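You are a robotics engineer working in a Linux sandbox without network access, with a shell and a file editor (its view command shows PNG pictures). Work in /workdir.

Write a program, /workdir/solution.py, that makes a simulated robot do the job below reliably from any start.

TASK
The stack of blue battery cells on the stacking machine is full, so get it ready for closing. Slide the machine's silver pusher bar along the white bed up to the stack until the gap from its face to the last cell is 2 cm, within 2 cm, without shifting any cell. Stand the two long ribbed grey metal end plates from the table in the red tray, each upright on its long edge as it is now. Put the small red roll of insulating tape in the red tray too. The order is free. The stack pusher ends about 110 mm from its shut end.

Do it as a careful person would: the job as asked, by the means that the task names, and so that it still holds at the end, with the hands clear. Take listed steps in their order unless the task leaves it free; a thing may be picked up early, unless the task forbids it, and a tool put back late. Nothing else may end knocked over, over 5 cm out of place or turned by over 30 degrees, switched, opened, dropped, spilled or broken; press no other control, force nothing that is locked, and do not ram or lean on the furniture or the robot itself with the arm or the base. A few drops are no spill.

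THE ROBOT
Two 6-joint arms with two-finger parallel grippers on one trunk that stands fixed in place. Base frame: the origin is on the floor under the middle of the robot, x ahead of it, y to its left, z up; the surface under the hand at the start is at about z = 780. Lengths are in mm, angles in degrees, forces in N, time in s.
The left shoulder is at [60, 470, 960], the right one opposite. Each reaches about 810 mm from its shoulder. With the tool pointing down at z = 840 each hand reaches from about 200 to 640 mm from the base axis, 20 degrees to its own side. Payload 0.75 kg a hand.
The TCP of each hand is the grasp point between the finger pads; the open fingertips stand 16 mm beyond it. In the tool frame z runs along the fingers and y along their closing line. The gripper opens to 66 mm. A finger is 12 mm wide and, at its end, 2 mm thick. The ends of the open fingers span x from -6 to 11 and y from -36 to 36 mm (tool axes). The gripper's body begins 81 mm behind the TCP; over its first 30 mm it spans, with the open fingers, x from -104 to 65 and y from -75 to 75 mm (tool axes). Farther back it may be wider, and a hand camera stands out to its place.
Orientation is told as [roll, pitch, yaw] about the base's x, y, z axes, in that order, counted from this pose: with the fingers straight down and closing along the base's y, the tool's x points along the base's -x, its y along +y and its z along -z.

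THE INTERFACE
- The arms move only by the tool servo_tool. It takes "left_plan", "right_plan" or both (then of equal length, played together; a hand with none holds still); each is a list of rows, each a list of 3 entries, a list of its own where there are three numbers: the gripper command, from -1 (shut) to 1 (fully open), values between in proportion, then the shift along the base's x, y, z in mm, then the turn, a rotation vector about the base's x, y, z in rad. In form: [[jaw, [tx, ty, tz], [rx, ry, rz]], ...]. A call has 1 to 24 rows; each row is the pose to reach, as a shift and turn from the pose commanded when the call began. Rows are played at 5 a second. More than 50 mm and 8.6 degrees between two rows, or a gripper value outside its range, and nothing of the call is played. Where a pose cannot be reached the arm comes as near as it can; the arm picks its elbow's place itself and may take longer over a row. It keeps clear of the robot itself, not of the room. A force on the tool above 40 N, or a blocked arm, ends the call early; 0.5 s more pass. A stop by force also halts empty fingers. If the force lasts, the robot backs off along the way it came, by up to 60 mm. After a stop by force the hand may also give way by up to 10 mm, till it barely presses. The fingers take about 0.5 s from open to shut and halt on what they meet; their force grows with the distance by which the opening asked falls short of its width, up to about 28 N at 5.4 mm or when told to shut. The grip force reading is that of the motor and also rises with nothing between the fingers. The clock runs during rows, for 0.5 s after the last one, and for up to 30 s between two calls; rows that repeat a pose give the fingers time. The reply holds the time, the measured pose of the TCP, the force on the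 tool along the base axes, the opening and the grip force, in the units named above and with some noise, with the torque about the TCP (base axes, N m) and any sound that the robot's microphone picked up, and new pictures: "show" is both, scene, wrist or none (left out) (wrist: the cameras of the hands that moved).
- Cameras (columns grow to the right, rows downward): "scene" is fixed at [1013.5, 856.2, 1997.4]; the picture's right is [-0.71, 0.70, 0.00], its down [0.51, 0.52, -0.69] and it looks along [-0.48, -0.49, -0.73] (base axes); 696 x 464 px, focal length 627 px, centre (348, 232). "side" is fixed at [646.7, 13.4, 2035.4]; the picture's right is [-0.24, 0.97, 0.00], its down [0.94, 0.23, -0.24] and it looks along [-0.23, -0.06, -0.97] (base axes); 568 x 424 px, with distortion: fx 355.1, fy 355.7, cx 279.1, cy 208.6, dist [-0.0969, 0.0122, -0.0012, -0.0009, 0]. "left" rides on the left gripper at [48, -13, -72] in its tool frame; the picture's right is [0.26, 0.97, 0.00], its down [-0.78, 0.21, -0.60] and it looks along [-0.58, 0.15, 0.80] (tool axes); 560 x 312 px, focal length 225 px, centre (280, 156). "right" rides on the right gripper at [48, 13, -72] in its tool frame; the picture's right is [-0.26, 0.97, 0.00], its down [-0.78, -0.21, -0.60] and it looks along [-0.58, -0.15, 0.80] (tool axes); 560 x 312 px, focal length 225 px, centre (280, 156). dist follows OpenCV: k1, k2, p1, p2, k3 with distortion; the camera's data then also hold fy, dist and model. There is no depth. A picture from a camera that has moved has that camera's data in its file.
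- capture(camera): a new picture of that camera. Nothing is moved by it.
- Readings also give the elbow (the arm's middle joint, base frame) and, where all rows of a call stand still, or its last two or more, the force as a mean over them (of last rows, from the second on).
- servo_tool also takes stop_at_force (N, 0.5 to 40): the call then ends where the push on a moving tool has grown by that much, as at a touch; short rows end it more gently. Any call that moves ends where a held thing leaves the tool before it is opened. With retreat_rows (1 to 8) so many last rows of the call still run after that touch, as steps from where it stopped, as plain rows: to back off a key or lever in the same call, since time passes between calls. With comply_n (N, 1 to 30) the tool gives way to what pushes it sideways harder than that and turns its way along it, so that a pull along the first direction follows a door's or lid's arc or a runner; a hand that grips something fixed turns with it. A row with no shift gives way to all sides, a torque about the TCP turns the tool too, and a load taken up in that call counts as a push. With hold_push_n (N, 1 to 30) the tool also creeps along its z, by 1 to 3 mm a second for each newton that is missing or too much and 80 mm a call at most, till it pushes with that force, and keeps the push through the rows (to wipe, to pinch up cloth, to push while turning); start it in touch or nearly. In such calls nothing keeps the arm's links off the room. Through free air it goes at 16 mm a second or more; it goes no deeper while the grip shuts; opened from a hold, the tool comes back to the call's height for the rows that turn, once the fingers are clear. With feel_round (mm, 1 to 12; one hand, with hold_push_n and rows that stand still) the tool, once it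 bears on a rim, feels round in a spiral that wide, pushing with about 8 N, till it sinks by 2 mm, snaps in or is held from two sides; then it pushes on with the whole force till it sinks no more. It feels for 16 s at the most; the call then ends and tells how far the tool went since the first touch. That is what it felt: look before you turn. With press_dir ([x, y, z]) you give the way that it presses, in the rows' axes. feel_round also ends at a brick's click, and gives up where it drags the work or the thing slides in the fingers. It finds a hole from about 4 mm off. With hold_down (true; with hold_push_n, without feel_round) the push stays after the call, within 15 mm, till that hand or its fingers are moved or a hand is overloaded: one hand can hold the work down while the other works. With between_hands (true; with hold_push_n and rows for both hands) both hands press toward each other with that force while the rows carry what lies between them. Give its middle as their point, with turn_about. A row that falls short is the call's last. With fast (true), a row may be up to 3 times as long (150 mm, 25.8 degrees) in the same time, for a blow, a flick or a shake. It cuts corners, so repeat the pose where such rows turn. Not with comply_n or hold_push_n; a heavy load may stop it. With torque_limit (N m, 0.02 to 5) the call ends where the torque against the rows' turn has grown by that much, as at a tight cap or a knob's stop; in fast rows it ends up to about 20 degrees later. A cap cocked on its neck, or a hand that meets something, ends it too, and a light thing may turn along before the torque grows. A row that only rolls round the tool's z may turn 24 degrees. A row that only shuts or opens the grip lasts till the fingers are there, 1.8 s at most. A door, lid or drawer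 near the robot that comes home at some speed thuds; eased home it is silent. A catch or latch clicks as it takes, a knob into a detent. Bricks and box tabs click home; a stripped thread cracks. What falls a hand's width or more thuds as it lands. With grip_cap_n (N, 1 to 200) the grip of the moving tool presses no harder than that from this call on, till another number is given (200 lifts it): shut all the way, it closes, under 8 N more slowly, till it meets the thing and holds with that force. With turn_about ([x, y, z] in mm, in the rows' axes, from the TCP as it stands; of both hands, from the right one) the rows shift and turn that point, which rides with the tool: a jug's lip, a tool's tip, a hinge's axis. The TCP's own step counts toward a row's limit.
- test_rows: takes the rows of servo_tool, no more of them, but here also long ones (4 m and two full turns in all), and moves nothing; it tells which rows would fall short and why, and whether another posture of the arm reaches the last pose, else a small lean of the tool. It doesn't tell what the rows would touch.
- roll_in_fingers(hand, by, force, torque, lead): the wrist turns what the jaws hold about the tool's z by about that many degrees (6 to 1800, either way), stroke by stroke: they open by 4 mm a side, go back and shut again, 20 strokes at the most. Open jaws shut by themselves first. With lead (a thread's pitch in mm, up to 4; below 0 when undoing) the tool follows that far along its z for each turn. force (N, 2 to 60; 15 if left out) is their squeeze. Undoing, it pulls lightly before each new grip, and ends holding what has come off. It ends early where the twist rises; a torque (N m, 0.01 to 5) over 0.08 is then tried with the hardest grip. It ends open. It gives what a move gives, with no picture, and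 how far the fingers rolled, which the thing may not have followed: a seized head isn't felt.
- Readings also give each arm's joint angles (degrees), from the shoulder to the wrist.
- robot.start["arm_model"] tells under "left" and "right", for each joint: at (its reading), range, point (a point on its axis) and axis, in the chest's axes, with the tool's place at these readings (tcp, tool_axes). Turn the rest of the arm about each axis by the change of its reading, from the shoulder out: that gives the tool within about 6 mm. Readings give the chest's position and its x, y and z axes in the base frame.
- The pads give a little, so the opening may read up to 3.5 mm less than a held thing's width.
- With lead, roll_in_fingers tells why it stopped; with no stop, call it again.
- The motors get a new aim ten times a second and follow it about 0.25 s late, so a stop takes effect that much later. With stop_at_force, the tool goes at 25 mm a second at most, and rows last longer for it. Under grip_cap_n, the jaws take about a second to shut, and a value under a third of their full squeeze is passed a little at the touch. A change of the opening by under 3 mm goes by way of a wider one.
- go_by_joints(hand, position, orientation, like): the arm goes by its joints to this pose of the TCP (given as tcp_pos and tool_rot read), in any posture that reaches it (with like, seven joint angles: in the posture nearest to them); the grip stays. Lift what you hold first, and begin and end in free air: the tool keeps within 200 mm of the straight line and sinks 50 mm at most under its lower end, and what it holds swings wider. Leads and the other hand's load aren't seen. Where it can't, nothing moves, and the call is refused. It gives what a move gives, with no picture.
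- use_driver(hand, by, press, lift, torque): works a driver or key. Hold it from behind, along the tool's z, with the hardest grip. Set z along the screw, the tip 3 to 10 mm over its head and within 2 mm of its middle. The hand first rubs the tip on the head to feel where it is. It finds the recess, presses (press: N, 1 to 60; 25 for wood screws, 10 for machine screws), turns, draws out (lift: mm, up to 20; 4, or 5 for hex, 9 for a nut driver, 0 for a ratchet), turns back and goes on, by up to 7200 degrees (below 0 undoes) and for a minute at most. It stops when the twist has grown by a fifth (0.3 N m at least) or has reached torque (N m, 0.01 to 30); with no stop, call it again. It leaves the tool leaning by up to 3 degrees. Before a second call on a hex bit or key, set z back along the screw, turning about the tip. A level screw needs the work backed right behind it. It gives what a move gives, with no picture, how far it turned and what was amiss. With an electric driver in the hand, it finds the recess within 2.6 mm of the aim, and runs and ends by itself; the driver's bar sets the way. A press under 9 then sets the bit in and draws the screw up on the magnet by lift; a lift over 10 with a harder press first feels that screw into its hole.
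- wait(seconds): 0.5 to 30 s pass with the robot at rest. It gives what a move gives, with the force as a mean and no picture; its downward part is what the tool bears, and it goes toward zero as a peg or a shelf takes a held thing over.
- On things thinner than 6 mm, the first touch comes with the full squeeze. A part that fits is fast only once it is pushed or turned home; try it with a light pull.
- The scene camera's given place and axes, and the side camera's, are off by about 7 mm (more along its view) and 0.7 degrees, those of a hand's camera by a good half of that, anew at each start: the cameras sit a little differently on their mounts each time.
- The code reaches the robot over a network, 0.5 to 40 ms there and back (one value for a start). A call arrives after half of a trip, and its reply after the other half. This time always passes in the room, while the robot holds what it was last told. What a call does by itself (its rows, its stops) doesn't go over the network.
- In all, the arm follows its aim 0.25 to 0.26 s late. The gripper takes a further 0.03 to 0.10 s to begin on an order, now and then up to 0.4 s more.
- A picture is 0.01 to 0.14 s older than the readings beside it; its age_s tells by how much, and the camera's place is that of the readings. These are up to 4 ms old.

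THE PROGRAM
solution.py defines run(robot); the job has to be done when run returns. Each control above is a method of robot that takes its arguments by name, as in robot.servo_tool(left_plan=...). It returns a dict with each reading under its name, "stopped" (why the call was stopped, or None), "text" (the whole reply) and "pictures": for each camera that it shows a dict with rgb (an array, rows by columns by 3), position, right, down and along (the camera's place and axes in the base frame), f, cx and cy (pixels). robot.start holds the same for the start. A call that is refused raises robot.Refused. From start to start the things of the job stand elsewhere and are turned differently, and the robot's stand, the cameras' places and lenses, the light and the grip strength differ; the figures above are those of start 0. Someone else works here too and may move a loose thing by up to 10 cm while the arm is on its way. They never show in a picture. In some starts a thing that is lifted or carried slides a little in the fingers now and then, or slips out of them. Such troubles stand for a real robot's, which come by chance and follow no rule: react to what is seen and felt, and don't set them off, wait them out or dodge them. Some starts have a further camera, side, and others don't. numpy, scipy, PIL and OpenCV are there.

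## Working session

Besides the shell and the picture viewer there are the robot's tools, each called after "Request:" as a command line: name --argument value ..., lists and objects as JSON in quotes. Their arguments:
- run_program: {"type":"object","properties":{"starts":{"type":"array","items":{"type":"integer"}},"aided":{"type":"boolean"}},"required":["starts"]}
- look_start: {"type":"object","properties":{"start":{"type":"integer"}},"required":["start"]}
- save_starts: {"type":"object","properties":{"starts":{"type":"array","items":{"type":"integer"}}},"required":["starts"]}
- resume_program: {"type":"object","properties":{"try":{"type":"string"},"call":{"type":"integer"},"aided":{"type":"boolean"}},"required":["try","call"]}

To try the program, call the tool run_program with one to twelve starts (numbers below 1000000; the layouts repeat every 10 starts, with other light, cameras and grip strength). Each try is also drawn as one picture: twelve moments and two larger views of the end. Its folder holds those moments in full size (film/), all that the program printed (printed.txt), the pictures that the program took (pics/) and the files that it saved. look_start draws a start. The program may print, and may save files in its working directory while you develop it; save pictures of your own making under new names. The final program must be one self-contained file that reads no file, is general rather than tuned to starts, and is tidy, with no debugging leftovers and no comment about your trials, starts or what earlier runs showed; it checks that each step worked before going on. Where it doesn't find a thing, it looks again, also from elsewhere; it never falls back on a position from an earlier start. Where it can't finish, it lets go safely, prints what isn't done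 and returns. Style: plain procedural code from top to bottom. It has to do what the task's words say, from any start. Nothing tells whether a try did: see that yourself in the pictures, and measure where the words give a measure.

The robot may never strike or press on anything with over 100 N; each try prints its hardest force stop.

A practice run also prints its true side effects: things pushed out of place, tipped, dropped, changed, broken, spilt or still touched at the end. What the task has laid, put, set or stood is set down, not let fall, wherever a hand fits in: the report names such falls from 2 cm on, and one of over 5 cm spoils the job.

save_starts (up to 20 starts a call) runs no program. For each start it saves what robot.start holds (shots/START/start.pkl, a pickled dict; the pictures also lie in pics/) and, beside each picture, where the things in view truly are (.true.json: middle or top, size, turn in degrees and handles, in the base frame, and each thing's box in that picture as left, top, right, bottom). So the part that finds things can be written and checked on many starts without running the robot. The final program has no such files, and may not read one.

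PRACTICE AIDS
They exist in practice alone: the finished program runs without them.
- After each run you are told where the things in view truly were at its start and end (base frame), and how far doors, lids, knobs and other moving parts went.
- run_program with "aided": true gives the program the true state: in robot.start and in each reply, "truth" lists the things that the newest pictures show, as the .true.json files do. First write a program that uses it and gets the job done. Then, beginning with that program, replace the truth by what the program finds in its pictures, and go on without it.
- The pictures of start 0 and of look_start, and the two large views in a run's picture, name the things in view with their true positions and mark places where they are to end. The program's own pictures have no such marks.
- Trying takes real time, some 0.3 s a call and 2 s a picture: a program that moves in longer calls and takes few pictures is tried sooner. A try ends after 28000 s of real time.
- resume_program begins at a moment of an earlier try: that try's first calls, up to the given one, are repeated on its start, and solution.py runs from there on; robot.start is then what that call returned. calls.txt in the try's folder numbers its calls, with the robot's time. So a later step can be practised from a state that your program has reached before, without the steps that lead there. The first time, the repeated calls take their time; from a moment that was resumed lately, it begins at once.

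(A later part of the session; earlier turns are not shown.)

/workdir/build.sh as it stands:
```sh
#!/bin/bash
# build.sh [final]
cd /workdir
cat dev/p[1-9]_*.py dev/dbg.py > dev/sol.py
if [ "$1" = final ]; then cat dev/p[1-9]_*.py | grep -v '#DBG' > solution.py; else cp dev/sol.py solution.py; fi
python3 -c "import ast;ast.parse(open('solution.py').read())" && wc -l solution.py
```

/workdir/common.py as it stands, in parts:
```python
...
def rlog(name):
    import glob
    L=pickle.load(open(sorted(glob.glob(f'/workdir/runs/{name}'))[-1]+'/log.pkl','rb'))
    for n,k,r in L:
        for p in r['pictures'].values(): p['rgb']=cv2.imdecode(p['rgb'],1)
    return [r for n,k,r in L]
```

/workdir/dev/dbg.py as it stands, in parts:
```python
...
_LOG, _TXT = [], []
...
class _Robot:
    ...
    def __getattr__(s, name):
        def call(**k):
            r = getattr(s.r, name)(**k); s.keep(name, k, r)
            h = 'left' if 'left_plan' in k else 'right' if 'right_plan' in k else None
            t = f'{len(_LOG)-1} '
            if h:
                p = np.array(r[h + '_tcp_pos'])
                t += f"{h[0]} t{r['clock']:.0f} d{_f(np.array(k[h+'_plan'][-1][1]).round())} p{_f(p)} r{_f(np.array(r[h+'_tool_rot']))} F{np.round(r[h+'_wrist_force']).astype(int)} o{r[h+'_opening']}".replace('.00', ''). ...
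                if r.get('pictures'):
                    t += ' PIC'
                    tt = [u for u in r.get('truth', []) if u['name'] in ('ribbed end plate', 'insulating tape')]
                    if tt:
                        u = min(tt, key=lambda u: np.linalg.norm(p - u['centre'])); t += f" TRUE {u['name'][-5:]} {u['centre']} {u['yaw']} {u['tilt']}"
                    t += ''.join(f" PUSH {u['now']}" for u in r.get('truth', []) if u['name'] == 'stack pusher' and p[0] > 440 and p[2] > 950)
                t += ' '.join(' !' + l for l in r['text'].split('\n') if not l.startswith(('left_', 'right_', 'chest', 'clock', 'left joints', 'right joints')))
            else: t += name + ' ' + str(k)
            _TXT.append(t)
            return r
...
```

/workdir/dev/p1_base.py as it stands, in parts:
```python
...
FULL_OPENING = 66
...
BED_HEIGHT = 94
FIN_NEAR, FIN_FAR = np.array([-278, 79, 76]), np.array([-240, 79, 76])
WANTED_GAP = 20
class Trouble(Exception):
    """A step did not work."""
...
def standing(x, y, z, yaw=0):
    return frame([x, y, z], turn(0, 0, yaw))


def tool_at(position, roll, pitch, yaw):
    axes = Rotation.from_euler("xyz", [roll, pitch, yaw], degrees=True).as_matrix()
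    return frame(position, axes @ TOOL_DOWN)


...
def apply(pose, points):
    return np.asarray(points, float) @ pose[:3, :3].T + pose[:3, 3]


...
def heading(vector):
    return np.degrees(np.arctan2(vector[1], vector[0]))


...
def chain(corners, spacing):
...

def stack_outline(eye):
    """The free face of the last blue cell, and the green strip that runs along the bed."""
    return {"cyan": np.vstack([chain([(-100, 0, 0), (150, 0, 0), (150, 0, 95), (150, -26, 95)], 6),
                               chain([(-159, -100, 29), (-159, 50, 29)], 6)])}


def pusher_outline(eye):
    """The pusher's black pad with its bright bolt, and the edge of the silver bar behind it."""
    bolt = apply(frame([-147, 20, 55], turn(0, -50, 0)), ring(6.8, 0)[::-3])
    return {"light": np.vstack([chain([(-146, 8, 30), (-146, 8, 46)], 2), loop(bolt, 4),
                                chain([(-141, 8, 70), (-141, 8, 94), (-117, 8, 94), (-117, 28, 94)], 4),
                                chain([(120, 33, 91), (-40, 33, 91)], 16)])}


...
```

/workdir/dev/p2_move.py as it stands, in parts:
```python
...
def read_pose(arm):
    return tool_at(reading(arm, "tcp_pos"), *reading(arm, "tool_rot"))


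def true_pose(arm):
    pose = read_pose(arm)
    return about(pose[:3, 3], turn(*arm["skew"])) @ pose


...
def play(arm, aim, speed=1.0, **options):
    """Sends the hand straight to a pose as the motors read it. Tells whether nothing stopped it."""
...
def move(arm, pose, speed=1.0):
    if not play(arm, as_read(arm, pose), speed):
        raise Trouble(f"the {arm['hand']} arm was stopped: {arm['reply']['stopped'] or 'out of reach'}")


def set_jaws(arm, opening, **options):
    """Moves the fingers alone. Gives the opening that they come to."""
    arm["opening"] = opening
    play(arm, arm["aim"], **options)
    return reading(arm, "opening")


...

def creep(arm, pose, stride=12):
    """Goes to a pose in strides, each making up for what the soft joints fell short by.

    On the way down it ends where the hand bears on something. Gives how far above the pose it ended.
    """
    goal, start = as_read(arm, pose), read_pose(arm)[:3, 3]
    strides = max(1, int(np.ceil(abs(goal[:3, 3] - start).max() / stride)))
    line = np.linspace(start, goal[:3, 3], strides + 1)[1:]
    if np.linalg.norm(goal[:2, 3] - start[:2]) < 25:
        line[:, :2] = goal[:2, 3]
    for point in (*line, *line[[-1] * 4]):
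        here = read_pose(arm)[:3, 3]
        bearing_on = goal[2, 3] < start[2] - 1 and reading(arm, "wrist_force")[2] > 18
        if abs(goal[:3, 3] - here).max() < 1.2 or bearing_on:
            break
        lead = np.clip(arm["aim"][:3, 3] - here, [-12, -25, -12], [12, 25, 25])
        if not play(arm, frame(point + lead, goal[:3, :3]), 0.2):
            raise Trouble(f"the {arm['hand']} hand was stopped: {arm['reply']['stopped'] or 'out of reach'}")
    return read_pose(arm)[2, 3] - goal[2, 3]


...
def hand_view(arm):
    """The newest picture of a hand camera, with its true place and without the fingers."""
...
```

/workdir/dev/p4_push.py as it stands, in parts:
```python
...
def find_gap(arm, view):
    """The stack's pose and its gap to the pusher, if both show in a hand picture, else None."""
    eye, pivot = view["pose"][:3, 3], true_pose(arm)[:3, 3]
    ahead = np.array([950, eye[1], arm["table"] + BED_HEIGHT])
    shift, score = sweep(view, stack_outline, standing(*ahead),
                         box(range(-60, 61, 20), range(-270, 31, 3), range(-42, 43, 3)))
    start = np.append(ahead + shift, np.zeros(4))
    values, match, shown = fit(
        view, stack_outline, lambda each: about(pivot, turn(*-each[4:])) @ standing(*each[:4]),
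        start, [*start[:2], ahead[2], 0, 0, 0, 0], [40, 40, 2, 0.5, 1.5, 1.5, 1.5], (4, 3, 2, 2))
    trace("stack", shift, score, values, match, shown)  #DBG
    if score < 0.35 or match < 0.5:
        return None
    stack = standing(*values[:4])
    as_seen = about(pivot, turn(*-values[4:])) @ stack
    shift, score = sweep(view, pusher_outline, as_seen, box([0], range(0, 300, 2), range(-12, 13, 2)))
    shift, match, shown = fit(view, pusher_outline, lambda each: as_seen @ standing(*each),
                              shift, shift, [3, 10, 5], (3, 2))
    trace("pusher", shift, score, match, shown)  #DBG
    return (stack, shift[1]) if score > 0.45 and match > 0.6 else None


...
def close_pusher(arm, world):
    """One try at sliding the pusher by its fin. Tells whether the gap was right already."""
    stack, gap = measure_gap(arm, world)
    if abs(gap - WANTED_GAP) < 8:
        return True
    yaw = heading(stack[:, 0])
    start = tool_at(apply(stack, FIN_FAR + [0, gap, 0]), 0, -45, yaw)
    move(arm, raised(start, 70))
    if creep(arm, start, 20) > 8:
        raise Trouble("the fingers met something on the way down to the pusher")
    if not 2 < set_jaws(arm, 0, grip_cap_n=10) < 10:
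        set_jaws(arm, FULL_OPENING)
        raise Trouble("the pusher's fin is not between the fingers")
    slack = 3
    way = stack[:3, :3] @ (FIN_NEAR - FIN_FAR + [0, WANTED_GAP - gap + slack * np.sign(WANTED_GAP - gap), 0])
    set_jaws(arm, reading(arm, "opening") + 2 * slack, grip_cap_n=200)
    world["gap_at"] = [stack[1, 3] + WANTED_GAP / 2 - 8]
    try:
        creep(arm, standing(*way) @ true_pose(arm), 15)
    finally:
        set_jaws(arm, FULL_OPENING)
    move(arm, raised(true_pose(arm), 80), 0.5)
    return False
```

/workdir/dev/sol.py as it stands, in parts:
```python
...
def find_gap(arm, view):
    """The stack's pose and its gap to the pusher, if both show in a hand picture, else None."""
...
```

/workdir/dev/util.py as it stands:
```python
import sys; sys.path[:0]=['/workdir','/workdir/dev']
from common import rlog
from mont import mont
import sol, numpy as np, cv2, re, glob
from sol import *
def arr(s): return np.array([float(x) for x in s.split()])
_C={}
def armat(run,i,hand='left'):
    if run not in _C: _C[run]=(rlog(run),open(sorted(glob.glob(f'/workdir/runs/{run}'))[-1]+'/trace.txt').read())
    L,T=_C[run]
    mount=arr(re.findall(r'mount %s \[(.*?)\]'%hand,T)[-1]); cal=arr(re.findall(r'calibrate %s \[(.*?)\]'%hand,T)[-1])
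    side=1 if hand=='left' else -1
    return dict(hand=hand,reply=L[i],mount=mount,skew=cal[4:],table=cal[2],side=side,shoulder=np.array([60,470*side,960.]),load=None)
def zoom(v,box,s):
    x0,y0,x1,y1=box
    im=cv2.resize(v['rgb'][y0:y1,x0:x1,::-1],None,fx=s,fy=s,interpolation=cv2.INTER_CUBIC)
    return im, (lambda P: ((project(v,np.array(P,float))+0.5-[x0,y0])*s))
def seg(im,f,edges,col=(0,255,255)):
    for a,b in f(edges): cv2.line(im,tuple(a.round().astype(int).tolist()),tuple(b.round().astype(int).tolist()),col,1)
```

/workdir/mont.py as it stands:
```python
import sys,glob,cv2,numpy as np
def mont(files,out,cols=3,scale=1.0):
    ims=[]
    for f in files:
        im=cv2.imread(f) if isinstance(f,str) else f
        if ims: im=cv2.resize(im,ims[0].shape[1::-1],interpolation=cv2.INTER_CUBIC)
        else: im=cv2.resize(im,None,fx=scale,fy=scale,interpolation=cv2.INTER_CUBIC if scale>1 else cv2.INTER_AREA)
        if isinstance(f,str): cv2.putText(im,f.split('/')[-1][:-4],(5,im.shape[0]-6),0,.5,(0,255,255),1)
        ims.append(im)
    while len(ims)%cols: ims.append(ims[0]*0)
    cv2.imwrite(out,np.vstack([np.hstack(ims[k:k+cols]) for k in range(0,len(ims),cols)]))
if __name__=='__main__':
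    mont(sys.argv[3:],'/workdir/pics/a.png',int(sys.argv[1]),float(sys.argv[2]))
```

View /workdir/pics/a.png

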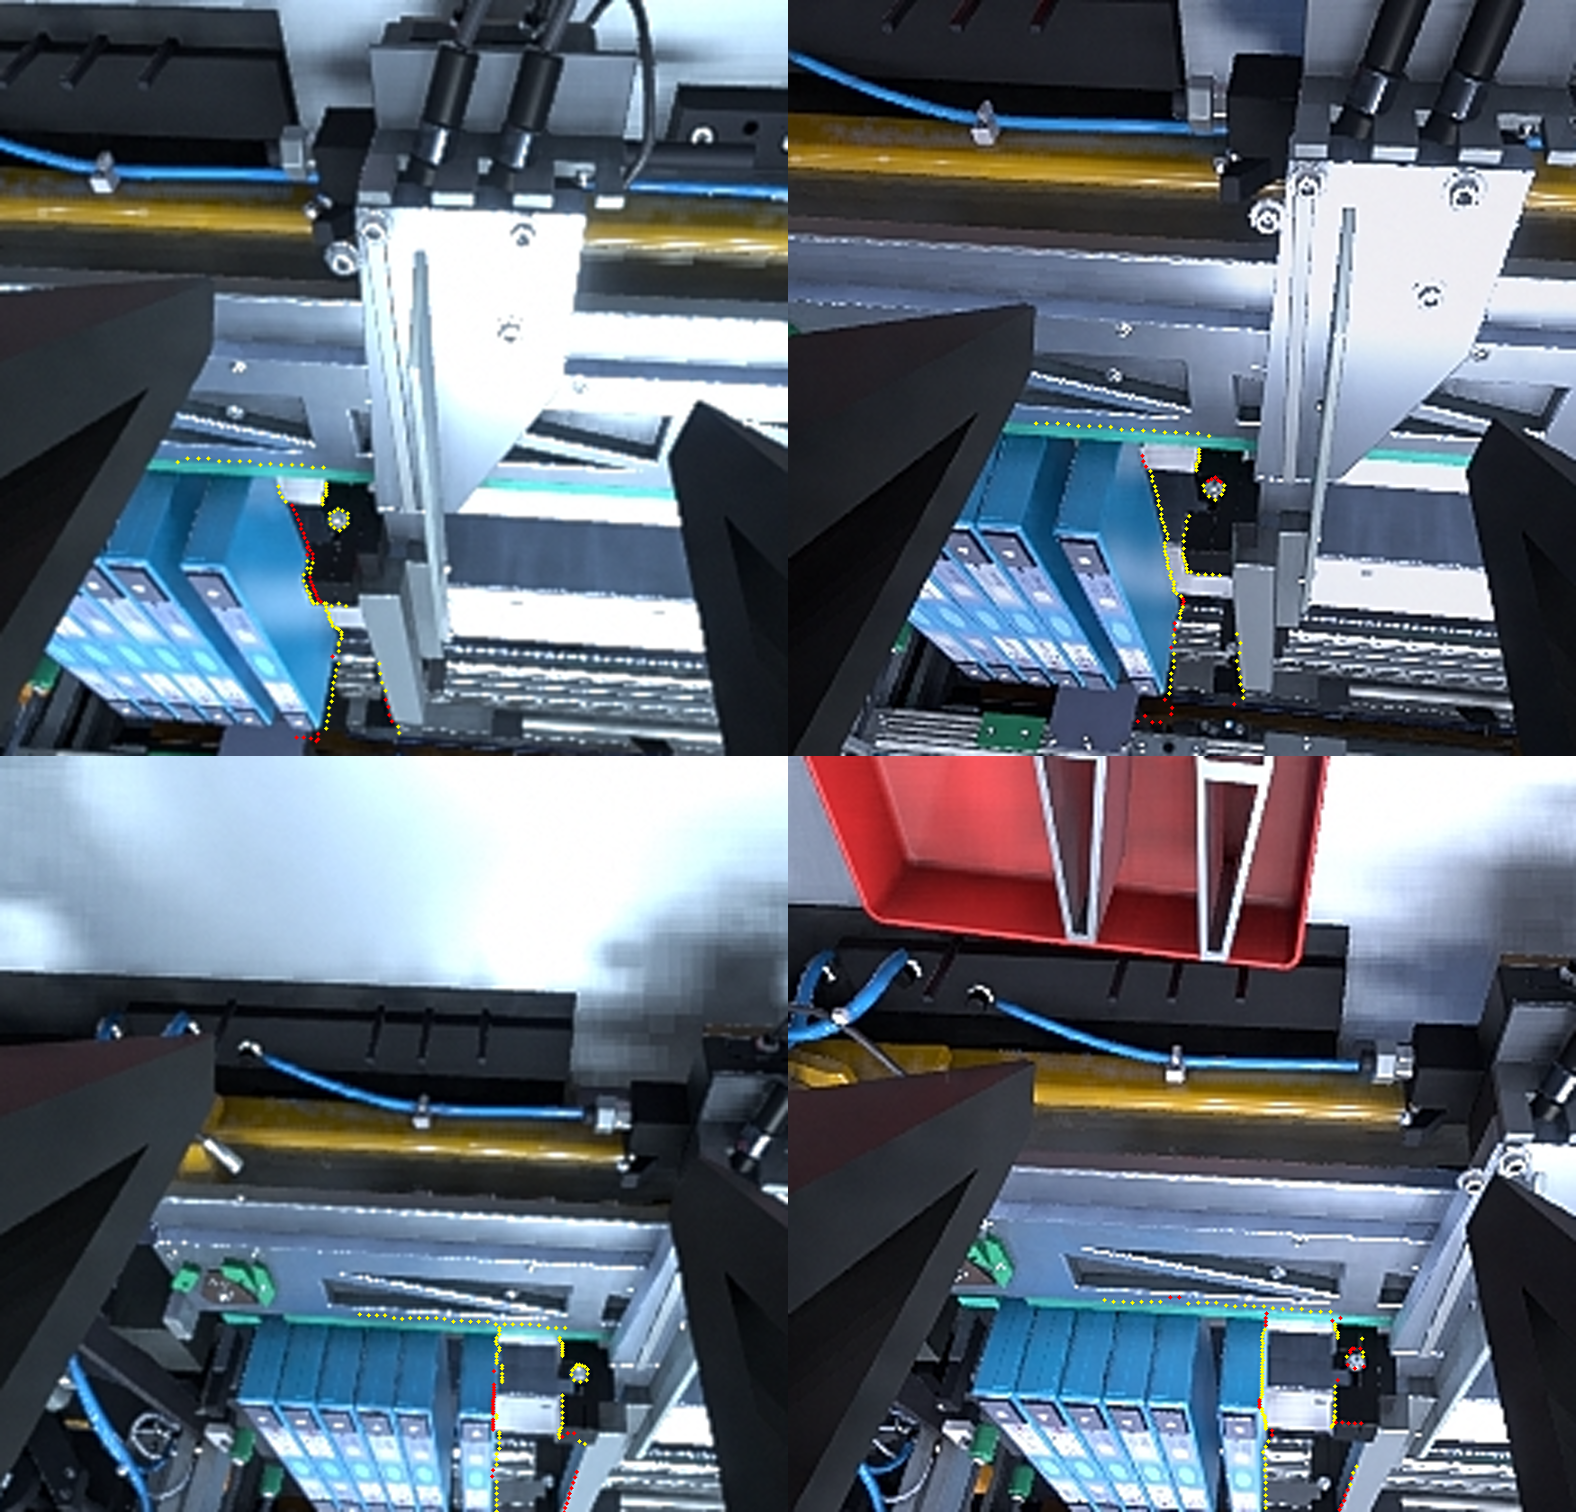

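```bash
cd /workdir && python3 - <<'E'
p='dev/p1_base.py'; s=open(p).read()
a=s.index('def stack_outline'); b=s.index("def pusher_outline")
s=s[:a]+'''def stack_outline(eye):
    """The free face of the last blue cell, the cells' ends, and the green strip along the bed."""
    return {"cyan": np.vstack([chain([(-100, 0, 0), (150, 0, 0), (150, 0, 95), (150, -130, 95)], 6),
                               chain([(-146, 0, 95), (-146, -130, 95)], 6),
                               chain([(-159, -130, 29), (-159, 50, 29)], 6)])}


'''+s[b:]
open(p,'w').write(s)
E
./build.sh; cat > dev/t8.py <<'E'
from util import *
for run in sys.argv[1:]:
  for run in sorted(glob.glob('/workdir/runs/'+run)):
    run=run.split('/')[-1]; L=rlog(run)
    for i,r in enumerate(L):
        if i and 'left' in r['pictures'] and r['left_tool_rot'][1]<-7 and r['left_tcp_pos'][2]>1060 and r['left_tcp_pos'][0]>390:
            a=armat(run,i); find_gap(a,hand_view(a)); print(run,i,[u['now'] for u in r.get('truth',[]) if u['name']=='stack pusher'],*[t.strip(' #') for t in sol._TXT]); sol._TXT.clear()
E
python3 dev/t8.py '004*' '006*'
```

```text
973 solution.py
004_start0 280 [-150.0] stack [-20.0 -159.0 18.0] 0.63 [952.5 71.7 874.4 -0.08 0.04 0.81 0.66] 0.57 0.84 pusher [0.32 155.9 2.6] 1.00 0.91 1.00
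004_start9 266 [-150.0] stack [0.00 -174.0 -6.0] 0.69 [939.2 73.9 876.5 -0.04 0.39 -0.08 0.31] 0.65 0.87 pusher [0.50 149.0 2.8] 0.98 0.79 1.00
004_start9 268 [-150.0] stack [0.00 -156.0 -6.0] 0.62 [940.2 76.4 876.7 -0.06 0.05 0.14 0.50] 0.60 0.78 pusher [0.67 148.1 2.0] 0.97 0.79 1.00
006_start1 181 [-150.0] stack [0.00 -171.0 -9.0] 0.62 [948.0 73.1 878.9 0.02 -0.63 -0.84 -0.19] 0.62 0.77 pusher [0.23 153.4 1.2] 1.00 0.79 1.00
006_start1 206 [-37.7] stack [0.00 -3.0 -12.0] 0.78 [951.2 79.3 878.1 0.02 -0.48 -1.2 -0.06] 0.82 1.00 pusher [0.73 42.3 2.1] 0.90 0.79 1.00
006_start1 213 [-37.7] stack [0.00 0.00 -9.0] 0.76 [942.8 76.0 878.7 0.09 -1.1 -0.69 -0.65] 0.64 1.00 pusher [0.72 39.5 1.5] 0.88 0.72 1.00
006_start1 215 [-37.7] stack [0.00 -165.0 -9.0] 0.61 [947.4 77.6 878.8 -0.08 -0.28 -0.71 0.64] 0.52 0.78 pusher [0.31 42.2 1.6] 0.95 0.96 1.00
006_start1 237 [-32.5] stack [0.00 -12.0 -12.0] 0.78 [952.5 79.2 878.3 0.01 -0.38 -1.3 0.02] 0.82 1.00 pusher [0.60 36.2 -0.72] 0.93 0.74 1.00
006_start5 183 [-150.0] stack [20.0 -120.0 -36.0] 0.65 [944.1 139.5 875.7 -0.17 0.10 -2.1 1.4] 0.67 0.82 pusher [0.35 144.1 1.4] 1.00 1.00 1.00
006_start5 207 [-39.2] stack [20.0 -18.0 -27.0] 0.79 [949.3 120.3 875.8 0.03 -0.08 -1.9 -0.23] 0.64 1.00 pusher [-0.15 44.2 -5.4] 0.90 0.74 1.00
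006_start5 209 [-39.2] stack [20.0 -120.0 -36.0] 0.68 [943.3 129.1 875.8 -0.08 -0.61 -2.0 0.73] 0.58 0.82 pusher [0.49 40.0 1.3] 0.98 1.00 1.00
006_start5 230 [-37.3] stack [20.0 -21.0 -30.0] 0.78 [951.8 135.8 875.8 -0.21 0.05 -2.0 1.7] 0.65 1.00 pusher [0.22 39.4 2.1] 0.91 0.94 1.00
006_start5 249 [-25.8] stack [20.0 -12.0 -27.0] 0.79 [949.3 123.4 875.9 0.00 0.02 -1.9 0.02] 0.62 1.00 pusher [0.48 29.5 -1.5] 0.89 0.68 1.00
006_start5 251 [-25.8] stack [20.0 -120.0 -36.0] 0.68 [943.3 130.0 875.8 -0.09 -0.87 -1.9 0.74] 0.69 0.82 pusher [0.83 24.9 0.63] 0.99 0.94 1.00
```

```bash
cd /workdir && python3 - <<'E'
p='dev/p1_base.py'; s=open(p).read()
s=s.replace("FIN_NEAR, FIN_FAR = np.array([-278, 79, 76]), np.array([-240, 79, 76])","PUSHER_FIN = np.array([-290, 81, 77])")
s=s.replace("[-147, 20, 55]","[-147, 22, 55]").replace("(-146, 8, 30), (-146, 8, 46)","(-146, 10, 30), (-146, 10, 46)").replace("(-141, 8, 70), (-141, 8, 94), (-117, 8, 94), (-117, 28, 94)","(-141, 10, 70), (-141, 10, 94), (-117, 10, 94), (-117, 30, 94)").replace("(120, 33, 91), (-40, 33, 91)","(120, 35, 91), (-40, 35, 91)")
open(p,'w').write(s)
p='dev/p2_move.py'; s=open(p).read()
s=s.replace("def creep(arm, pose, stride=12):","def creep(arm, pose, stride=12, most_lead=12):").replace("[-12, -25, -12], [12, 25, 25])","[-most_lead, -most_lead, -12], [most_lead, most_lead, 25])")
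open(p,'w').write(s)
p='dev/p4_push.py'; s=open(p).read()
s=s.replace("score < 0.35 or match < 0.5","score < 0.4 or match < 0.4").replace("score > 0.45 and match > 0.6","score > 0.65 and match > 0.45")
a=s.index("    if abs(gap - WANTED_GAP)")
s=s[:a]+'''    way, slack = WANTED_GAP - gap, 3
    if abs(way) < 9:
        return True
    # The fingers slide along the fin as they push, so that the arm swings without stretching.
    slide = max(-way / 4, 0)
    start = tool_at(apply(stack, PUSHER_FIN + [slide, gap, 0]), 0, -45, heading(stack[:, 0]))
    move(arm, standing(-15, 0, 70) @ start)
    if creep(arm, start, 20) > 8:
        raise Trouble("the fingers met something on the way down to the pusher")
    thickness = set_jaws(arm, 0, grip_cap_n=10)
    try:
        if not 2 < thickness < 10:
            raise Trouble("the pusher's fin is not between the fingers")
        set_jaws(arm, thickness + 2 * slack, grip_cap_n=200)
        world["gap_at"] = [stack[1, 3] + WANTED_GAP / 2]
        shift = stack[:3, :3] @ [-slide, way + 2 * slack * np.sign(way), 0]
        creep(arm, standing(*shift) @ true_pose(arm), 15, most_lead=45)
    finally:
        eased = arm["aim"].copy()
        eased[:2, 3] = read_pose(arm)[:2, 3]
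        play(arm, eased, 0.3)
        set_jaws(arm, FULL_OPENING)
        play(arm, standing(-15, 0, 80) @ eased, 0.5)
    return False


'''
open(p,'w').write(s)
p='dev/dbg.py'; s=open(p).read()
s=s.replace("'left joints', 'right joints'","'left joints', 'right joints', 'stops so far'").replace("p[0] > 440","p[0] > 390")
open(p,'w').write(s)
E
./build.sh
```

```text
977 solution.py
```

Request:
run_program --starts '[2,3,6,7,8,10]' --aided true

```text
start 2: the program ran to its end; ended at 243 s after 236 calls; force stops 0; side effects: none; picture: runs/007_start2/film.png
truly, at the start (base frame, mm): stack pusher middle [788.0, 301.0, 899.0], slid to -150.0 (shut 90.0, open -500.0); ribbed end plate middle [283.0, 400.0, 816.0], turned 0.0 degrees; reject tray middle [345.0, 70.0, 805.0], turned -90.0 degrees; ribbed end plate middle [336.0, 416.0, 816.0], turned 174.0 degrees; insulating tape middle [355.0, -207.0, 789.0], turned 117.0 degrees; stack press button middle [560.0, -485.0, 832.0], slid to -0.0 (shut 0.0, open 5.0); pusher back button middle [560.0, -430.0, 832.0], slid to -0.0 (shut 0.0, open 5.0); cell call button middle [560.0, -540.0, 832.0], slid to -0.0 (shut 0.0, open 5.0); clamp switch middle [560.0, -608.0, 838.0], turned to -45.0 degrees (shut -45.0, open 45.0)
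truly, at the end (base frame, mm): stack pusher middle [788.0, 175.0, 899.0], slid to -24.1 (shut 90.0, open -500.0); ribbed end plate middle [274.0, 68.0, 820.0], turned 0.0 degrees; reject tray middle [345.0, 70.0, 805.0], turned -90.0 degrees; ribbed end plate middle [331.0, 68.0, 820.0], turned 180.0 degrees; insulating tape middle [401.0, -32.0, 793.0], turned 161.0 degrees; busbar middle [425.0, 563.0, 787.0], turned -87.0 degrees; pusher back button middle [560.0, -430.0, 832.0], slid to -0.0 (shut 0.0, open 5.0); busbar middle [473.0, 563.0, 787.0], turned -91.0 degrees; stack press button middle [560.0, -485.0, 832.0], slid to -0.0 (shut 0.0, open 5.0); busbar middle [425.0, 619.0, 787.0], turned -93.0 degrees; cell call button middle [560.0, -540.0, 832.0], slid to -0.0 (shut 0.0, open 5.0); busbar tray middle [450.0, 620.0, 790.0], turned -90.0 degrees; busbar middle [473.0, 619.0, 787.0], turned -94.0 degrees; clamp switch middle [560.0, -608.0, 838.0], turned to -45.0 degrees (shut -45.0, open 45.0); busbar middle [425.0, 675.0, 787.0], turned -94.0 degrees; busbar middle [473.0, 675.0, 787.0], turned -89.0 degrees
truly, parts that move: stack pusher slides from 90 (shut) to -500 (open) mm: -150 at the start, -150 to -7.2 on the way, -24.1 at the end; stack press button slides from 0 (shut) to 5 (open) mm: -0 at the start, -0 to -0 on the way, -0 at the end; pusher back button slides from 0 (shut) to 5 (open) mm: -0 at the start, -0 to -0 on the way, -0 at the end; cell call button slides from 0 (shut) to 5 (open) mm: -0 at the start, -0 to -0 on the way, -0 at the end; clamp switch turns from -45 (shut) to 45 (open) degrees: -45 at the start, -45 to -45 on the way, -45 at the end; hold-down clamp slides from 0 (shut) to 10 (open) mm: -0 at the start, -0 to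 -0 on the way, -0 at the end

start 3: the program ran to its end; ended at 352 s after 278 calls; force stops 1, the hardest at 40 N; side effects: none; picture: runs/007_start3/film.png
truly, at the start (base frame, mm): stack pusher middle [788.0, 301.0, 899.0], slid to -150.0 (shut 90.0, open -500.0); ribbed end plate middle [283.0, 400.0, 816.0], turned 0.0 degrees; reject tray middle [393.0, 94.0, 805.0], turned -171.0 degrees; ribbed end plate middle [441.0, 383.0, 816.0], turned -140.0 degrees; insulating tape middle [361.0, -123.0, 789.0], turned -130.0 degrees; stack press button middle [560.0, -485.0, 832.0], slid to -0.0 (shut 0.0, open 5.0); pusher back button middle [560.0, -430.0, 832.0], slid to -0.0 (shut 0.0, open 5.0); cell call button middle [560.0, -540.0, 832.0], slid to -0.0 (shut 0.0, open 5.0); clamp switch middle [560.0, -608.0, 838.0], turned to -45.0 degrees (shut -45.0, open 45.0); busbar middle [425.0, 563.0, 787.0], turned -87.0 degrees
truly, at the end (base frame, mm): stack pusher middle [788.0, 144.0, 899.0], slid to 7.5 (shut 90.0, open -500.0); ribbed end plate middle [383.0, 148.0, 820.0], turned 98.0 degrees; reject tray middle [393.0, 93.0, 805.0], turned -171.0 degrees; ribbed end plate middle [392.0, 96.0, 820.0], turned -82.0 degrees; insulating tape middle [302.0, 27.0, 793.0], turned -168.0 degrees; busbar middle [425.0, 563.0, 787.0], turned -87.0 degrees; pusher back button middle [560.0, -430.0, 832.0], slid to -0.0 (shut 0.0, open 5.0); stack press button middle [560.0, -485.0, 832.0], slid to -0.0 (shut 0.0, open 5.0); busbar middle [473.0, 563.0, 787.0], turned -91.0 degrees; busbar middle [425.0, 619.0, 787.0], turned -93.0 degrees; cell call button middle [560.0, -540.0, 832.0], slid to -0.0 (shut 0.0, open 5.0);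 busbar tray middle [450.0, 620.0, 790.0], turned -90.0 degrees; busbar middle [473.0, 619.0, 787.0], turned -94.0 degrees; clamp switch middle [560.0, -608.0, 838.0], turned to -45.0 degrees (shut -45.0, open 45.0); busbar middle [425.0, 675.0, 787.0], turned -94.0 degrees; busbar middle [473.0, 675.0, 787.0], turned -89.0 degrees
truly, parts that move: stack pusher slides from 90 (shut) to -500 (open) mm: -150 at the start, -150 to 7.5 on the way, 7.5 at the end; stack press button slides from 0 (shut) to 5 (open) mm: -0 at the start, -0 to -0 on the way, -0 at the end; pusher back button slides from 0 (shut) to 5 (open) mm: -0 at the start, -0 to -0 on the way, -0 at the end; cell call button slides from 0 (shut) to 5 (open) mm: -0 at the start, -0 to -0 on the way, -0 at the end; clamp switch turns from -45 (shut) to 45 (open) degrees: -45 at the start, -45 to -45 on the way, -45 at the end; main switch turns from -90 (shut) to 0 (open) degrees: 0 at the start, 0 to 0 on the way, 0 at the end; middle cupboard left door turns from 0 (shut) to 110 (open) degrees: 0 at the start, 0 to 0 on the way, 0 at the end; hold-down clamp slides from 0 (shut) to 10 (open) mm: -0 at the start, -0 to -0 on the way, -0 at the end
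Not done: standing the end plates in the tray (no upright end plate is found on the table).

start 6: the program ran to its end; ended at 270 s after 235 calls; force stops 3, the hardest at 40 N; side effects: none; picture: runs/007_start6/film.png
truly, at the start (base frame, mm): stack pusher middle [788.0, 301.0, 899.0], slid to -150.0 (shut 90.0, open -500.0); ribbed end plate middle [274.0, 456.0, 816.0], turned -4.0 degrees; reject tray middle [371.0, 45.0, 805.0], turned 173.0 degrees; ribbed end plate middle [353.0, 410.0, 816.0], turned 1.0 degrees; insulating tape middle [333.0, -157.0, 789.0], turned 129.0 degrees; stack press button middle [560.0, -485.0, 832.0], slid to -0.0 (shut 0.0, open 5.0); pusher back button middle [560.0, -430.0, 832.0], slid to -0.0 (shut 0.0, open 5.0); cell call button middle [560.0, -540.0, 832.0], slid to -0.0 (shut 0.0, open 5.0); clamp switch middle [560.0, -608.0, 838.0], turned to -45.0 degrees (shut -45.0, open 45.0)
truly, at the end (base frame, mm): stack pusher middle [788.0, 150.0, 899.0], slid to 0.8 (shut 90.0, open -500.0); ribbed end plate middle [375.0, 110.0, 820.0], turned 81.0 degrees; reject tray middle [371.0, 45.0, 805.0], turned 173.0 degrees; ribbed end plate middle [367.0, 52.0, 820.0], turned 81.0 degrees; insulating tape middle [267.0, 10.0, 793.0], turned 158.0 degrees; pusher back button middle [560.0, -430.0, 832.0], slid to -0.0 (shut 0.0, open 5.0); busbar middle [425.0, 563.0, 787.0], turned -87.0 degrees; stack press button middle [560.0, -485.0, 832.0], slid to -0.0 (shut 0.0, open 5.0); cell call button middle [560.0, -540.0, 832.0], slid to -0.0 (shut 0.0, open 5.0); busbar middle [473.0, 563.0, 787.0], turned -91.0 degrees; busbar middle [425.0, 619.0, 787.0], turned -93.0 degrees; clamp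 switch middle [560.0, -608.0, 838.0], turned to -45.0 degrees (shut -45.0, open 45.0); busbar tray middle [450.0, 620.0, 790.0], turned -90.0 degrees; busbar middle [473.0, 619.0, 787.0], turned -94.0 degrees; busbar middle [425.0, 675.0, 787.0], turned -94.0 degrees
truly, parts that move: stack pusher slides from 90 (shut) to -500 (open) mm: -150 at the start, -150 to 0.8 on the way, 0.8 at the end; stack press button slides from 0 (shut) to 5 (open) mm: -0 at the start, -0 to -0 on the way, -0 at the end; pusher back button slides from 0 (shut) to 5 (open) mm: -0 at the start, -0 to -0 on the way, -0 at the end; cell call button slides from 0 (shut) to 5 (open) mm: -0 at the start, -0 to -0 on the way, -0 at the end; clamp switch turns from -45 (shut) to 45 (open) degrees: -45 at the start, -45 to -45 on the way, -45 at the end; middle cupboard left door turns from 0 (shut) to 110 (open) degrees: 0 at the start, 0 to 0 on the way, 0 at the end; hold-down clamp slides from 0 (shut) to 10 (open) mm: -0 at the start, -0 to -0 on the way, -0 at the end
Not done: sliding the pusher up to the stack (the left hand was stopped: stopped in row 3 (left hand): the force on the tool passed its limit at 40 N (the readings are from after the stop); the commanded pose is now the measured one).

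start 7: the program ran to its end; ended at 303 s after 253 calls; force stops 0; side effects: none; picture: runs/007_start7/film.png
truly, at the start (base frame, mm): stack pusher middle [788.0, 301.0, 899.0], slid to -150.0 (shut 90.0, open -500.0); ribbed end plate middle [283.0, 400.0, 816.0], turned 0.0 degrees; reject tray middle [400.0, 52.0, 805.0], turned 165.0 degrees; ribbed end plate middle [353.0, 400.0, 816.0], turned 0.0 degrees; insulating tape middle [287.0, -191.0, 789.0], turned 50.0 degrees; stack press button middle [560.0, -485.0, 832.0], slid to -0.0 (shut 0.0, open 5.0); pusher back button middle [560.0, -430.0, 832.0], slid to -0.0 (shut 0.0, open 5.0); busbar middle [425.0, 563.0, 787.0], turned -87.0 degrees; cell call button middle [560.0, -540.0, 832.0], slid to -0.0 (shut 0.0, open 5.0); busbar middle [473.0, 563.0, 787.0], turned -91.0 degrees; clamp switch middle [560.0, -608.0, 838.0], turned to -45.0 degrees (shut -45.0, open 45.0)
truly, at the end (base frame, mm): stack pusher middle [788.0, 164.0, 899.0], slid to -12.7 (shut 90.0, open -500.0); ribbed end plate middle [410.0, 107.0, 820.0], turned 76.0 degrees; reject tray middle [400.0, 52.0, 805.0], turned 165.0 degrees; ribbed end plate middle [397.0, 56.0, 820.0], turned 76.0 degrees; insulating tape middle [337.0, 19.0, 793.0], turned 77.0 degrees; busbar middle [425.0, 563.0, 787.0], turned -87.0 degrees; pusher back button middle [560.0, -430.0, 832.0], slid to -0.0 (shut 0.0, open 5.0); busbar middle [473.0, 563.0, 787.0], turned -91.0 degrees; stack press button middle [560.0, -485.0, 832.0], slid to -0.0 (shut 0.0, open 5.0); busbar middle [425.0, 619.0, 787.0], turned -93.0 degrees; cell call button middle [560.0, -540.0, 832.0], slid to -0.0 (shut 0.0, open 5.0);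 busbar tray middle [450.0, 620.0, 790.0], turned -90.0 degrees; busbar middle [473.0, 619.0, 787.0], turned -94.0 degrees; clamp switch middle [560.0, -608.0, 838.0], turned to -45.0 degrees (shut -45.0, open 45.0); busbar middle [425.0, 675.0, 787.0], turned -94.0 degrees; busbar middle [473.0, 675.0, 787.0], turned -89.0 degrees
truly, parts that move: stack pusher slides from 90 (shut) to -500 (open) mm: -150 at the start, -150.1 to -12.7 on the way, -12.7 at the end; stack press button slides from 0 (shut) to 5 (open) mm: -0 at the start, -0 to -0 on the way, -0 at the end; pusher back button slides from 0 (shut) to 5 (open) mm: -0 at the start, -0 to -0 on the way, -0 at the end; cell call button slides from 0 (shut) to 5 (open) mm: -0 at the start, -0 to -0 on the way, -0 at the end; clamp switch turns from -45 (shut) to 45 (open) degrees: -45 at the start, -45 to -45 on the way, -45 at the end; middle cupboard right door turns from 0 (shut) to 110 (open) degrees: 0 at the start, 0 to 0 on the way, 0 at the end; middle cupboard left door turns from 0 (shut) to 110 (open) degrees: 0 at the start, 0 to 0 on the way, 0 at the end; hold-down clamp slides from 0 (shut) to 10 (open) mm: -0 at the start, -0 to -0 on the way, -0 at the end
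Not done: standing the end plates in the tray (no upright end plate is found on the table).

start 8: the program ran to its end; ended at 316 s after 269 calls; force stops 1, the hardest at 40 N; side effects: none; picture: runs/007_start8/film.png
truly, at the start (base frame, mm): stack pusher middle [788.0, 301.0, 899.0], slid to -150.0 (shut 90.0, open -500.0); ribbed end plate middle [274.0, 424.0, 816.0], turned 8.0 degrees; reject tray middle [387.0, 65.0, 805.0], turned -156.0 degrees; ribbed end plate middle [353.0, 400.0, 816.0], turned 0.0 degrees; insulating tape middle [265.0, -142.0, 789.0], turned 1.0 degrees; stack press button middle [560.0, -485.0, 832.0], slid to -0.0 (shut 0.0, open 5.0); pusher back button middle [560.0, -430.0, 832.0], slid to -0.0 (shut 0.0, open 5.0); cell call button middle [560.0, -540.0, 832.0], slid to -0.0 (shut 0.0, open 5.0); clamp switch middle [560.0, -608.0, 838.0], turned to -45.0 degrees (shut -45.0, open 45.0)
truly, at the end (base frame, mm): stack pusher middle [788.0, 179.0, 899.0], slid to -28.3 (shut 90.0, open -500.0); ribbed end plate middle [363.0, 122.0, 820.0], turned -64.0 degrees; reject tray middle [387.0, 65.0, 805.0], turned -156.0 degrees; ribbed end plate middle [385.0, 73.0, 820.0], turned -65.0 degrees; insulating tape middle [361.0, -3.0, 793.0], turned -31.0 degrees; busbar middle [425.0, 563.0, 787.0], turned -87.0 degrees; pusher back button middle [560.0, -430.0, 832.0], slid to -0.0 (shut 0.0, open 5.0); stack press button middle [560.0, -485.0, 832.0], slid to -0.0 (shut 0.0, open 5.0); cell call button middle [560.0, -540.0, 832.0], slid to -0.0 (shut 0.0, open 5.0); busbar middle [473.0, 563.0, 787.0], turned -91.0 degrees; busbar middle [425.0, 619.0, 787.0], turned -93.0 degrees;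 busbar tray middle [450.0, 620.0, 790.0], turned -90.0 degrees; clamp switch middle [560.0, -608.0, 838.0], turned to -45.0 degrees (shut -45.0, open 45.0); busbar middle [473.0, 619.0, 787.0], turned -94.0 degrees; busbar middle [425.0, 675.0, 787.0], turned -94.0 degrees; busbar middle [473.0, 675.0, 787.0], turned -89.0 degrees
truly, parts that move: stack pusher slides from 90 (shut) to -500 (open) mm: -150 at the start, -151.2 to -4.1 on the way, -28.3 at the end; stack press button slides from 0 (shut) to 5 (open) mm: -0 at the start, -0 to -0 on the way, -0 at the end; pusher back button slides from 0 (shut) to 5 (open) mm: -0 at the start, -0 to -0 on the way, -0 at the end; cell call button slides from 0 (shut) to 5 (open) mm: -0 at the start, -0 to -0 on the way, -0 at the end; clamp switch turns from -45 (shut) to 45 (open) degrees: -45 at the start, -45 to -45 on the way, -45 at the end; middle cupboard right door turns from 0 (shut) to 110 (open) degrees: 0 at the start, 0 to 0 on the way, 0 at the end; middle cupboard left door turns from 0 (shut) to 110 (open) degrees: 0 at the start, 0 to 0 on the way, 0 at the end; main switch turns from -90 (shut) to 0 (open) degrees: 0 at the start, 0 to 0 on the way, 0 at the end
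Not done: sliding the pusher up to the stack (the left hand was stopped: stopped in row 4 (left hand): the force on the tool passed its limit at 40 N (the readings are from after the stop); the commanded pose is now the measured one).

start 10: the program ran to its end; ended at 381 s after 318 calls; force stops 0; side effects: none; picture: runs/007_start10/film.png
truly, at the start (base frame, mm): stack pusher middle [788.0, 301.0, 899.0], slid to -150.0 (shut 90.0, open -500.0); ribbed end plate middle [274.0, 424.0, 816.0], turned 6.0 degrees; reject tray middle [395.0, 106.0, 805.0], turned 172.0 degrees; ribbed end plate middle [353.0, 400.0, 816.0], turned 0.0 degrees; insulating tape middle [390.0, -147.0, 789.0], turned 17.0 degrees; stack press button middle [560.0, -485.0, 832.0], slid to -0.0 (shut 0.0, open 5.0); pusher back button middle [560.0, -430.0, 832.0], slid to -0.0 (shut 0.0, open 5.0); cell call button middle [560.0, -540.0, 832.0], slid to -0.0 (shut 0.0, open 5.0); clamp switch middle [560.0, -608.0, 838.0], turned to -45.0 degrees (shut -45.0, open 45.0)
truly, at the end (base frame, mm): stack pusher middle [788.0, 163.0, 899.0], slid to -12.0 (shut 90.0, open -500.0); ribbed end plate middle [425.0, 98.0, 892.0], turned 81.0 degrees; reject tray middle [395.0, 106.0, 805.0], turned 172.0 degrees; ribbed end plate middle [386.0, 103.0, 820.0], turned 80.0 degrees; insulating tape middle [287.0, 72.0, 793.0], turned 50.0 degrees; busbar middle [425.0, 563.0, 787.0], turned -87.0 degrees; pusher back button middle [560.0, -430.0, 832.0], slid to -0.0 (shut 0.0, open 5.0); busbar middle [473.0, 563.0, 787.0], turned -91.0 degrees; stack press button middle [560.0, -485.0, 832.0], slid to -0.0 (shut 0.0, open 5.0); busbar middle [425.0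, 619.0, 787.0], turned -93.0 degrees; cell call button middle [560.0, -540.0, 832.0], slid to -0.0 (shut 0.0, open 5.0); busbar tray middle [450.0, 620.0, 790.0], turned -90.0 degrees; busbar middle [473.0, 619.0, 787.0], turned -94.0 degrees; clamp switch middle [560.0, -608.0, 838.0], turned to -45.0 degrees (shut -45.0, open 45.0); busbar middle [425.0, 675.0, 787.0], turned -94.0 degrees; busbar middle [473.0, 675.0, 787.0], turned -89.0 degrees
truly, parts that move: stack pusher slides from 90 (shut) to -500 (open) mm: -150 at the start, -150 to -5.2 on the way, -12 at the end; stack press button slides from 0 (shut) to 5 (open) mm: -0 at the start, -0 to -0 on the way, -0 at the end; pusher back button slides from 0 (shut) to 5 (open) mm: -0 at the start, -0 to -0 on the way, -0 at the end; cell call button slides from 0 (shut) to 5 (open) mm: -0 at the start, -0 to -0 on the way, -0 at the end; clamp switch turns from -45 (shut) to 45 (open) degrees: -45 at the start, -45 to -45 on the way, -45 at the end; middle cupboard left door turns from 0 (shut) to 110 (open) degrees: 0 at the start, 0 to 0 on the way, 0 at the end; hold-down clamp slides from 0 (shut) to 10 (open) mm: -0 at the start, -0 to -0 on the way, -0 at the end
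Not done: standing the end plates in the tray (no upright end plate is found on the table).
```

```bash
cd /workdir && f(){ grep -A$2 -m1 "# stack" runs/007_start$1/trace.txt | sed 's/TRUE plate[^P]*//; s/ t[0-9]* / /' | cut -c1-112; }; f 3 27 | awk 'NR<3||NR>7'; echo; f 2 30 | awk 'NR<3||NR>8'; echo; f 6 30 | awk 'NR<3||NR>8'
```

```text
   # stack [60.0 -198.0 -6.0] 0.53 [1003.5 53.1 878.7 -0.11 -0.03 -0.29 0.85] 0.69 0.67
   # pusher [0.65 159.9 14.6] 0.61 0.55 1.00
   # stack [-20.0 -60.0 0.00] 0.56 [941.9 49.7 878.6 0.03 3.5 -1.3 -0.35] 0.49 1.00
   # pusher [0.31 154.6 -3.0] 0.90 0.70 1.00
236 l d[250 185 -69.0] p[666.3 285.6 1018.1] r[1.3 -47 4.9] F[-17   7  -3] o66.0
237 l d[19 -0 -16.0] p[685.9 285.1 1003.5] r[1.1 -47.3 5.1] F[-20   7  -2] o66.0
238 l d[-1 0 -17.0] p[687.6 284.5 992.6] r[0.60 -47.8 5.5] F[ 1 -2  5] o66.0
239 l d[-2 1 -21.0] p[685.3 285.4 971.4] r[0.70 -47.8 5.4] F[ 3 -1  7] o66.0
240 l d[0 -0 -16.0] p[685.7 285.4 956.0] r[0.60 -47.8 5.4] F[ 2 -1  6] o66.0
241 l d[0 0 0] p[689 300.8 951.5] r[1.7 -47.5 6.2] F[1 4 5] o6.9
242 l d[0 0 0] p[688.1 296.9 951.2] r[1.7 -47.3 5.5] F[-15  10  -1] o14.1
243 l d[-3 -14 0] p[687.5 296.4 950.4] r[3.4 -46.8 5.4] F[-17  18  -1] o14.6
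244 l d[-6 -28 1.0] p[687.3 282.7 950.3] r[4.5 -46.9 5.4] F[-15  23  -1] o15.7
245 l d[-9 -28 1.0] p[679.6 255.1 951.1] r[4.6 -47 5.4] F[-12  18  -1] o15.7
246 l d[-5 -14 0] p[675.1 240.1 951.2] r[4.6 -47.1 5.5] F[-14  25  -2] o15.6
247 l d[-4 -14 0] p[672.5 225.6 952.2] r[4.6 -47.2 5.4] F[-16  26  -2] o15.7
248 l d[-5 -13 -1.0] p[669.1 212.8 952.3] r[4.5 -47.3 5.7] F[-14  27  -1] o15.8
249 l d[-5 -14 -1.0] p[665 199.2 952.5] r[4.4 -47.5 5.8] F[-14  28  -1] o15.8
250 l d[-4 -15 -1.0] p[662.4 184.7 952.2] r[4.3 -47.7 6.0] F[-14  29   0] o15.8
251 l d[-5 -14 -1.0] p[659.2 169.6 951.9] r[4.3 -47.7 6.3] F[-14  28  -1] o15.8
252 l d[-5 -13 -1.0] p[655.6 156.7 950.8] r[4.2 -47.7 6.3] F[-14  31  -2] o15.7
253 l d[18 39 0] p[655.5 157.1 943.8] r[2.6 -47.4 4.7] F[ 17 -12   8] o12.6
254 l d[0 0 0] p[658.2 169 949.9] r[3.9 -47.4 4.4] F[2 0 8] o62.8

   # stack [0.00 -159.0 -3.0] 0.60 [944.1 82.3 875.3 0.06 0.04 -0.04 -0.48] 0.61 0.71
   # pusher [0.32 145.8 4.6] 0.99 0.77 1.00
199 l d[0 0 0] p[685.5 312 948.4] r[-0.10 -43.3 -2.2] F[-7  3 -2] o11.2
200 l d[-3 -15 0] p[683.5 308.5 948.2] r[0.40 -42.9 -1.7] F[-19  14  -2] o11.7
201 l d[-5 -26 0] p[683.5 304 948.2] r[1.7 -42.9 -1.1] F[-19  22  -2] o13.1
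202 l d[-8 -36 0] p[681.4 276.8 947.9] r[2.1 -43.1 -0.80] F[-14  26  -2] o13.1
203 l d[-10 -20 0] p[675 256.6 947.2] r[2.2 -43.1 -0.70] F[-10  24  -1] o13.2
204 l d[-7 -15 1.0] p[667.2 235.5 947.2] r[2.4 -42.9 -1.2] F[-16  26  -3] o13.1
205 l d[-3 -11 1.0] p[664.5 224.4 947.6] r[2.4 -42.8 -1.2] F[-15  26  -4] o13.1
206 l d[-3 -15 1.0] p[663.3 212.5 947.6] r[2.5 -42.8 -1.0] F[-16  28  -3] o13.1
207 l d[-6 -18 1.0] p[660.1 197.3 948.3] r[2.7 -42.8 -0.80] F[-17  27  -3] o13.0
208 l d[-6 -15 0] p[653.9 181.3 949.0] r[2.8 -42.8 -0.90] F[-12  29  -6] o13.0
209 l d[18 46 0] p[650 177.4 937.6] r[0.80 -41.9 -3.3] F[ 21 -16   3] o11.3
210 l d[0 0 0] p[654.4 191.5 939.9] r[2.3 -41.7 -3.7] F[-12  13   1] o64.5
211 l d[-15 0 80.0] p[639.4 183.1 1002.6] r[1.8 -41 -3.7] F[-1  2 -9] o66.0
212 l d[-219 -89 56.0] p[427.1 91.8 1068.6] r[0.50 -17.1 -17.0] F[  0   2 -10] o66.0
213 l d[0 0 0] p[426.3 91.8 1069.1] r[0.50 -17 -17.1] F[-1  3 -9] o66.0 PIC PUSH -7.2
   # stack [0.00 -6.0 -3.0] 0.81 [944.1 87.5 875.2 -0.10 -0.58 -0.03 0.89] 0.70 1.00
   # pusher [0.48 5.8 0.24] 0.91 0.77 1.00
214 l d[219 82 -73.0] p[633.3 176.3 1012.4] r[0.10 -42.8 -2.7] F[-20  14  -5] o66.0
215 l d[21 -2 -15.0] p[657.2 173.4 999.1] r[-0.30 -43.4 -2.5] F[-25  16  -7] o66.0
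216 l d[-3 1 -17.0] p[655.3 174.6 976.4] r[0.20 -42.8 -2.7] F[15 -9  6] o66.0
217 l d[-1 0 -9.0] p[654.4 175.7 964.8] r[0.20 -42.7 -2.7] F[14 -9  4] o66.0
218 l d[-0 -1 -13.0] p[654.3 175.9 957.0] r[0 -43 -2.5] F[12 -8  4] o66.0
219 l d[-0 -1 -5.0] p[654.4 175.5 955.4] r[-0.20 -43.3 -2.3] F[ 6 -3  5] o66.0

   # stack [0.00 -174.0 -3.0] 0.55 [943.4 70.7 877.7 0.02 -0.10 -0.08 -0.16] 0.49 0.73
   # pusher [0.16 150.0 -2.3] 1.00 0.81 1.00
181 l d[0 0 0] p[687.6 312.5 950.8] r[-0.40 -42.5 3.1] F[0 3 5] o12.6
182 l d[-3 -14 0] p[686.4 312.3 950.3] r[0.30 -42.5 4.0] F[-20  17  -1] o12.7
183 l d[-5 -27 0] p[686.2 301.1 950.2] r[1.1 -42.3 5.0] F[-18  23  -2] o13.5
184 l d[-8 -29 1.0] p[683.8 283.8 949.8] r[1.3 -42.4 5.9] F[-16  28  -3] o13.4
185 l d[-9 -18 1.0] p[673.2 257.7 949.5] r[1.4 -42.3 5.2] F[-14  25  -2] o13.5
186 l d[-2 -13 1.0] p[671.8 242.7 949.6] r[1.5 -42.2 5.0] F[-19  28  -4] o13.4
187 l d[-4 -12 1.0] p[669.6 231.4 949.8] r[1.6 -42.1 5.1] F[-19  28  -4] o13.5
188 l d[-5 -14 1.0] p[666.5 219.6 950.8] r[1.7 -42.1 5.2] F[-17  29  -5] o13.5
189 l d[-5 -15 0] p[661 200.7 951.3] r[1.7 -42.2 5.0] F[-20  30  -5] o13.4
190 l d[-3 -11 -0] p[659.3 191.5 951.7] r[1.8 -42.3 5.0] F[-21  30  -4] o13.5
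191 l d[-4 -15 -1.0] p[658.1 180.1 951.8] r[1.8 -42.4 5.3] F[-20  33  -5] o13.5
192 l d[-3 -2 -1.0] p[654.7 172.7 952.0] r[1.4 -42.6 5.4] F[14  7  5] o13.4
193 l d[0 4 -1.0] p[652.7 170.4 947.5] r[1.9 -42.6 4.5] F[24 -2  8] o13.4
194 l d[2 6 3.0] p[651.7 170.1 944.8] r[2.3 -42.2 3.8] F[26 -7  6] o13.4
195 l d[3 6 6.0] p[651.4 170.2 944.5] r[2.4 -41.7 3.0] F[25 -9  3] o12.9
196 l d[8 22 0] p[648.8 171.2 937.5] r[1.4 -40.8 1.9] F[ 26 -18   1] o11.7
197 l d[0 0 0] p[654.3 188.9 940.0] r[2.6 -40.9 2.2] F[14 -3  0] o65.0
198 l d[-15 0 80.0] p[637.1 171.3 1010.0] r[1.9 -40.2 1.3] F[ -2   1 -10] o66.1
199 l d[-236 -90 48.0] p[402.6 80.5 1070.0] r[0.70 -16.2 -12.9] F[  0   2 -10] o66.1
200 l d[0 0 0] p[401.4 79.8 1071.6] r[0.50 -16.3 -12.8] F[ 4 -4 -5] o66.1 PIC PUSH -0.6
   # stack [20.0 -60.0 -21.0] 0.72 [944.0 28.4 877.1 -0.01 0.15 -1.5 0.05] 0.61 1.00
   # pusher [0.60 49.9 0.84] 0.90 0.62 1.00
201 l d[246 79 -71.0] p[640.9 159.1 1017.7] r[-0.20 -42.1 1.8] F[-26  19  -6] o66.1
```

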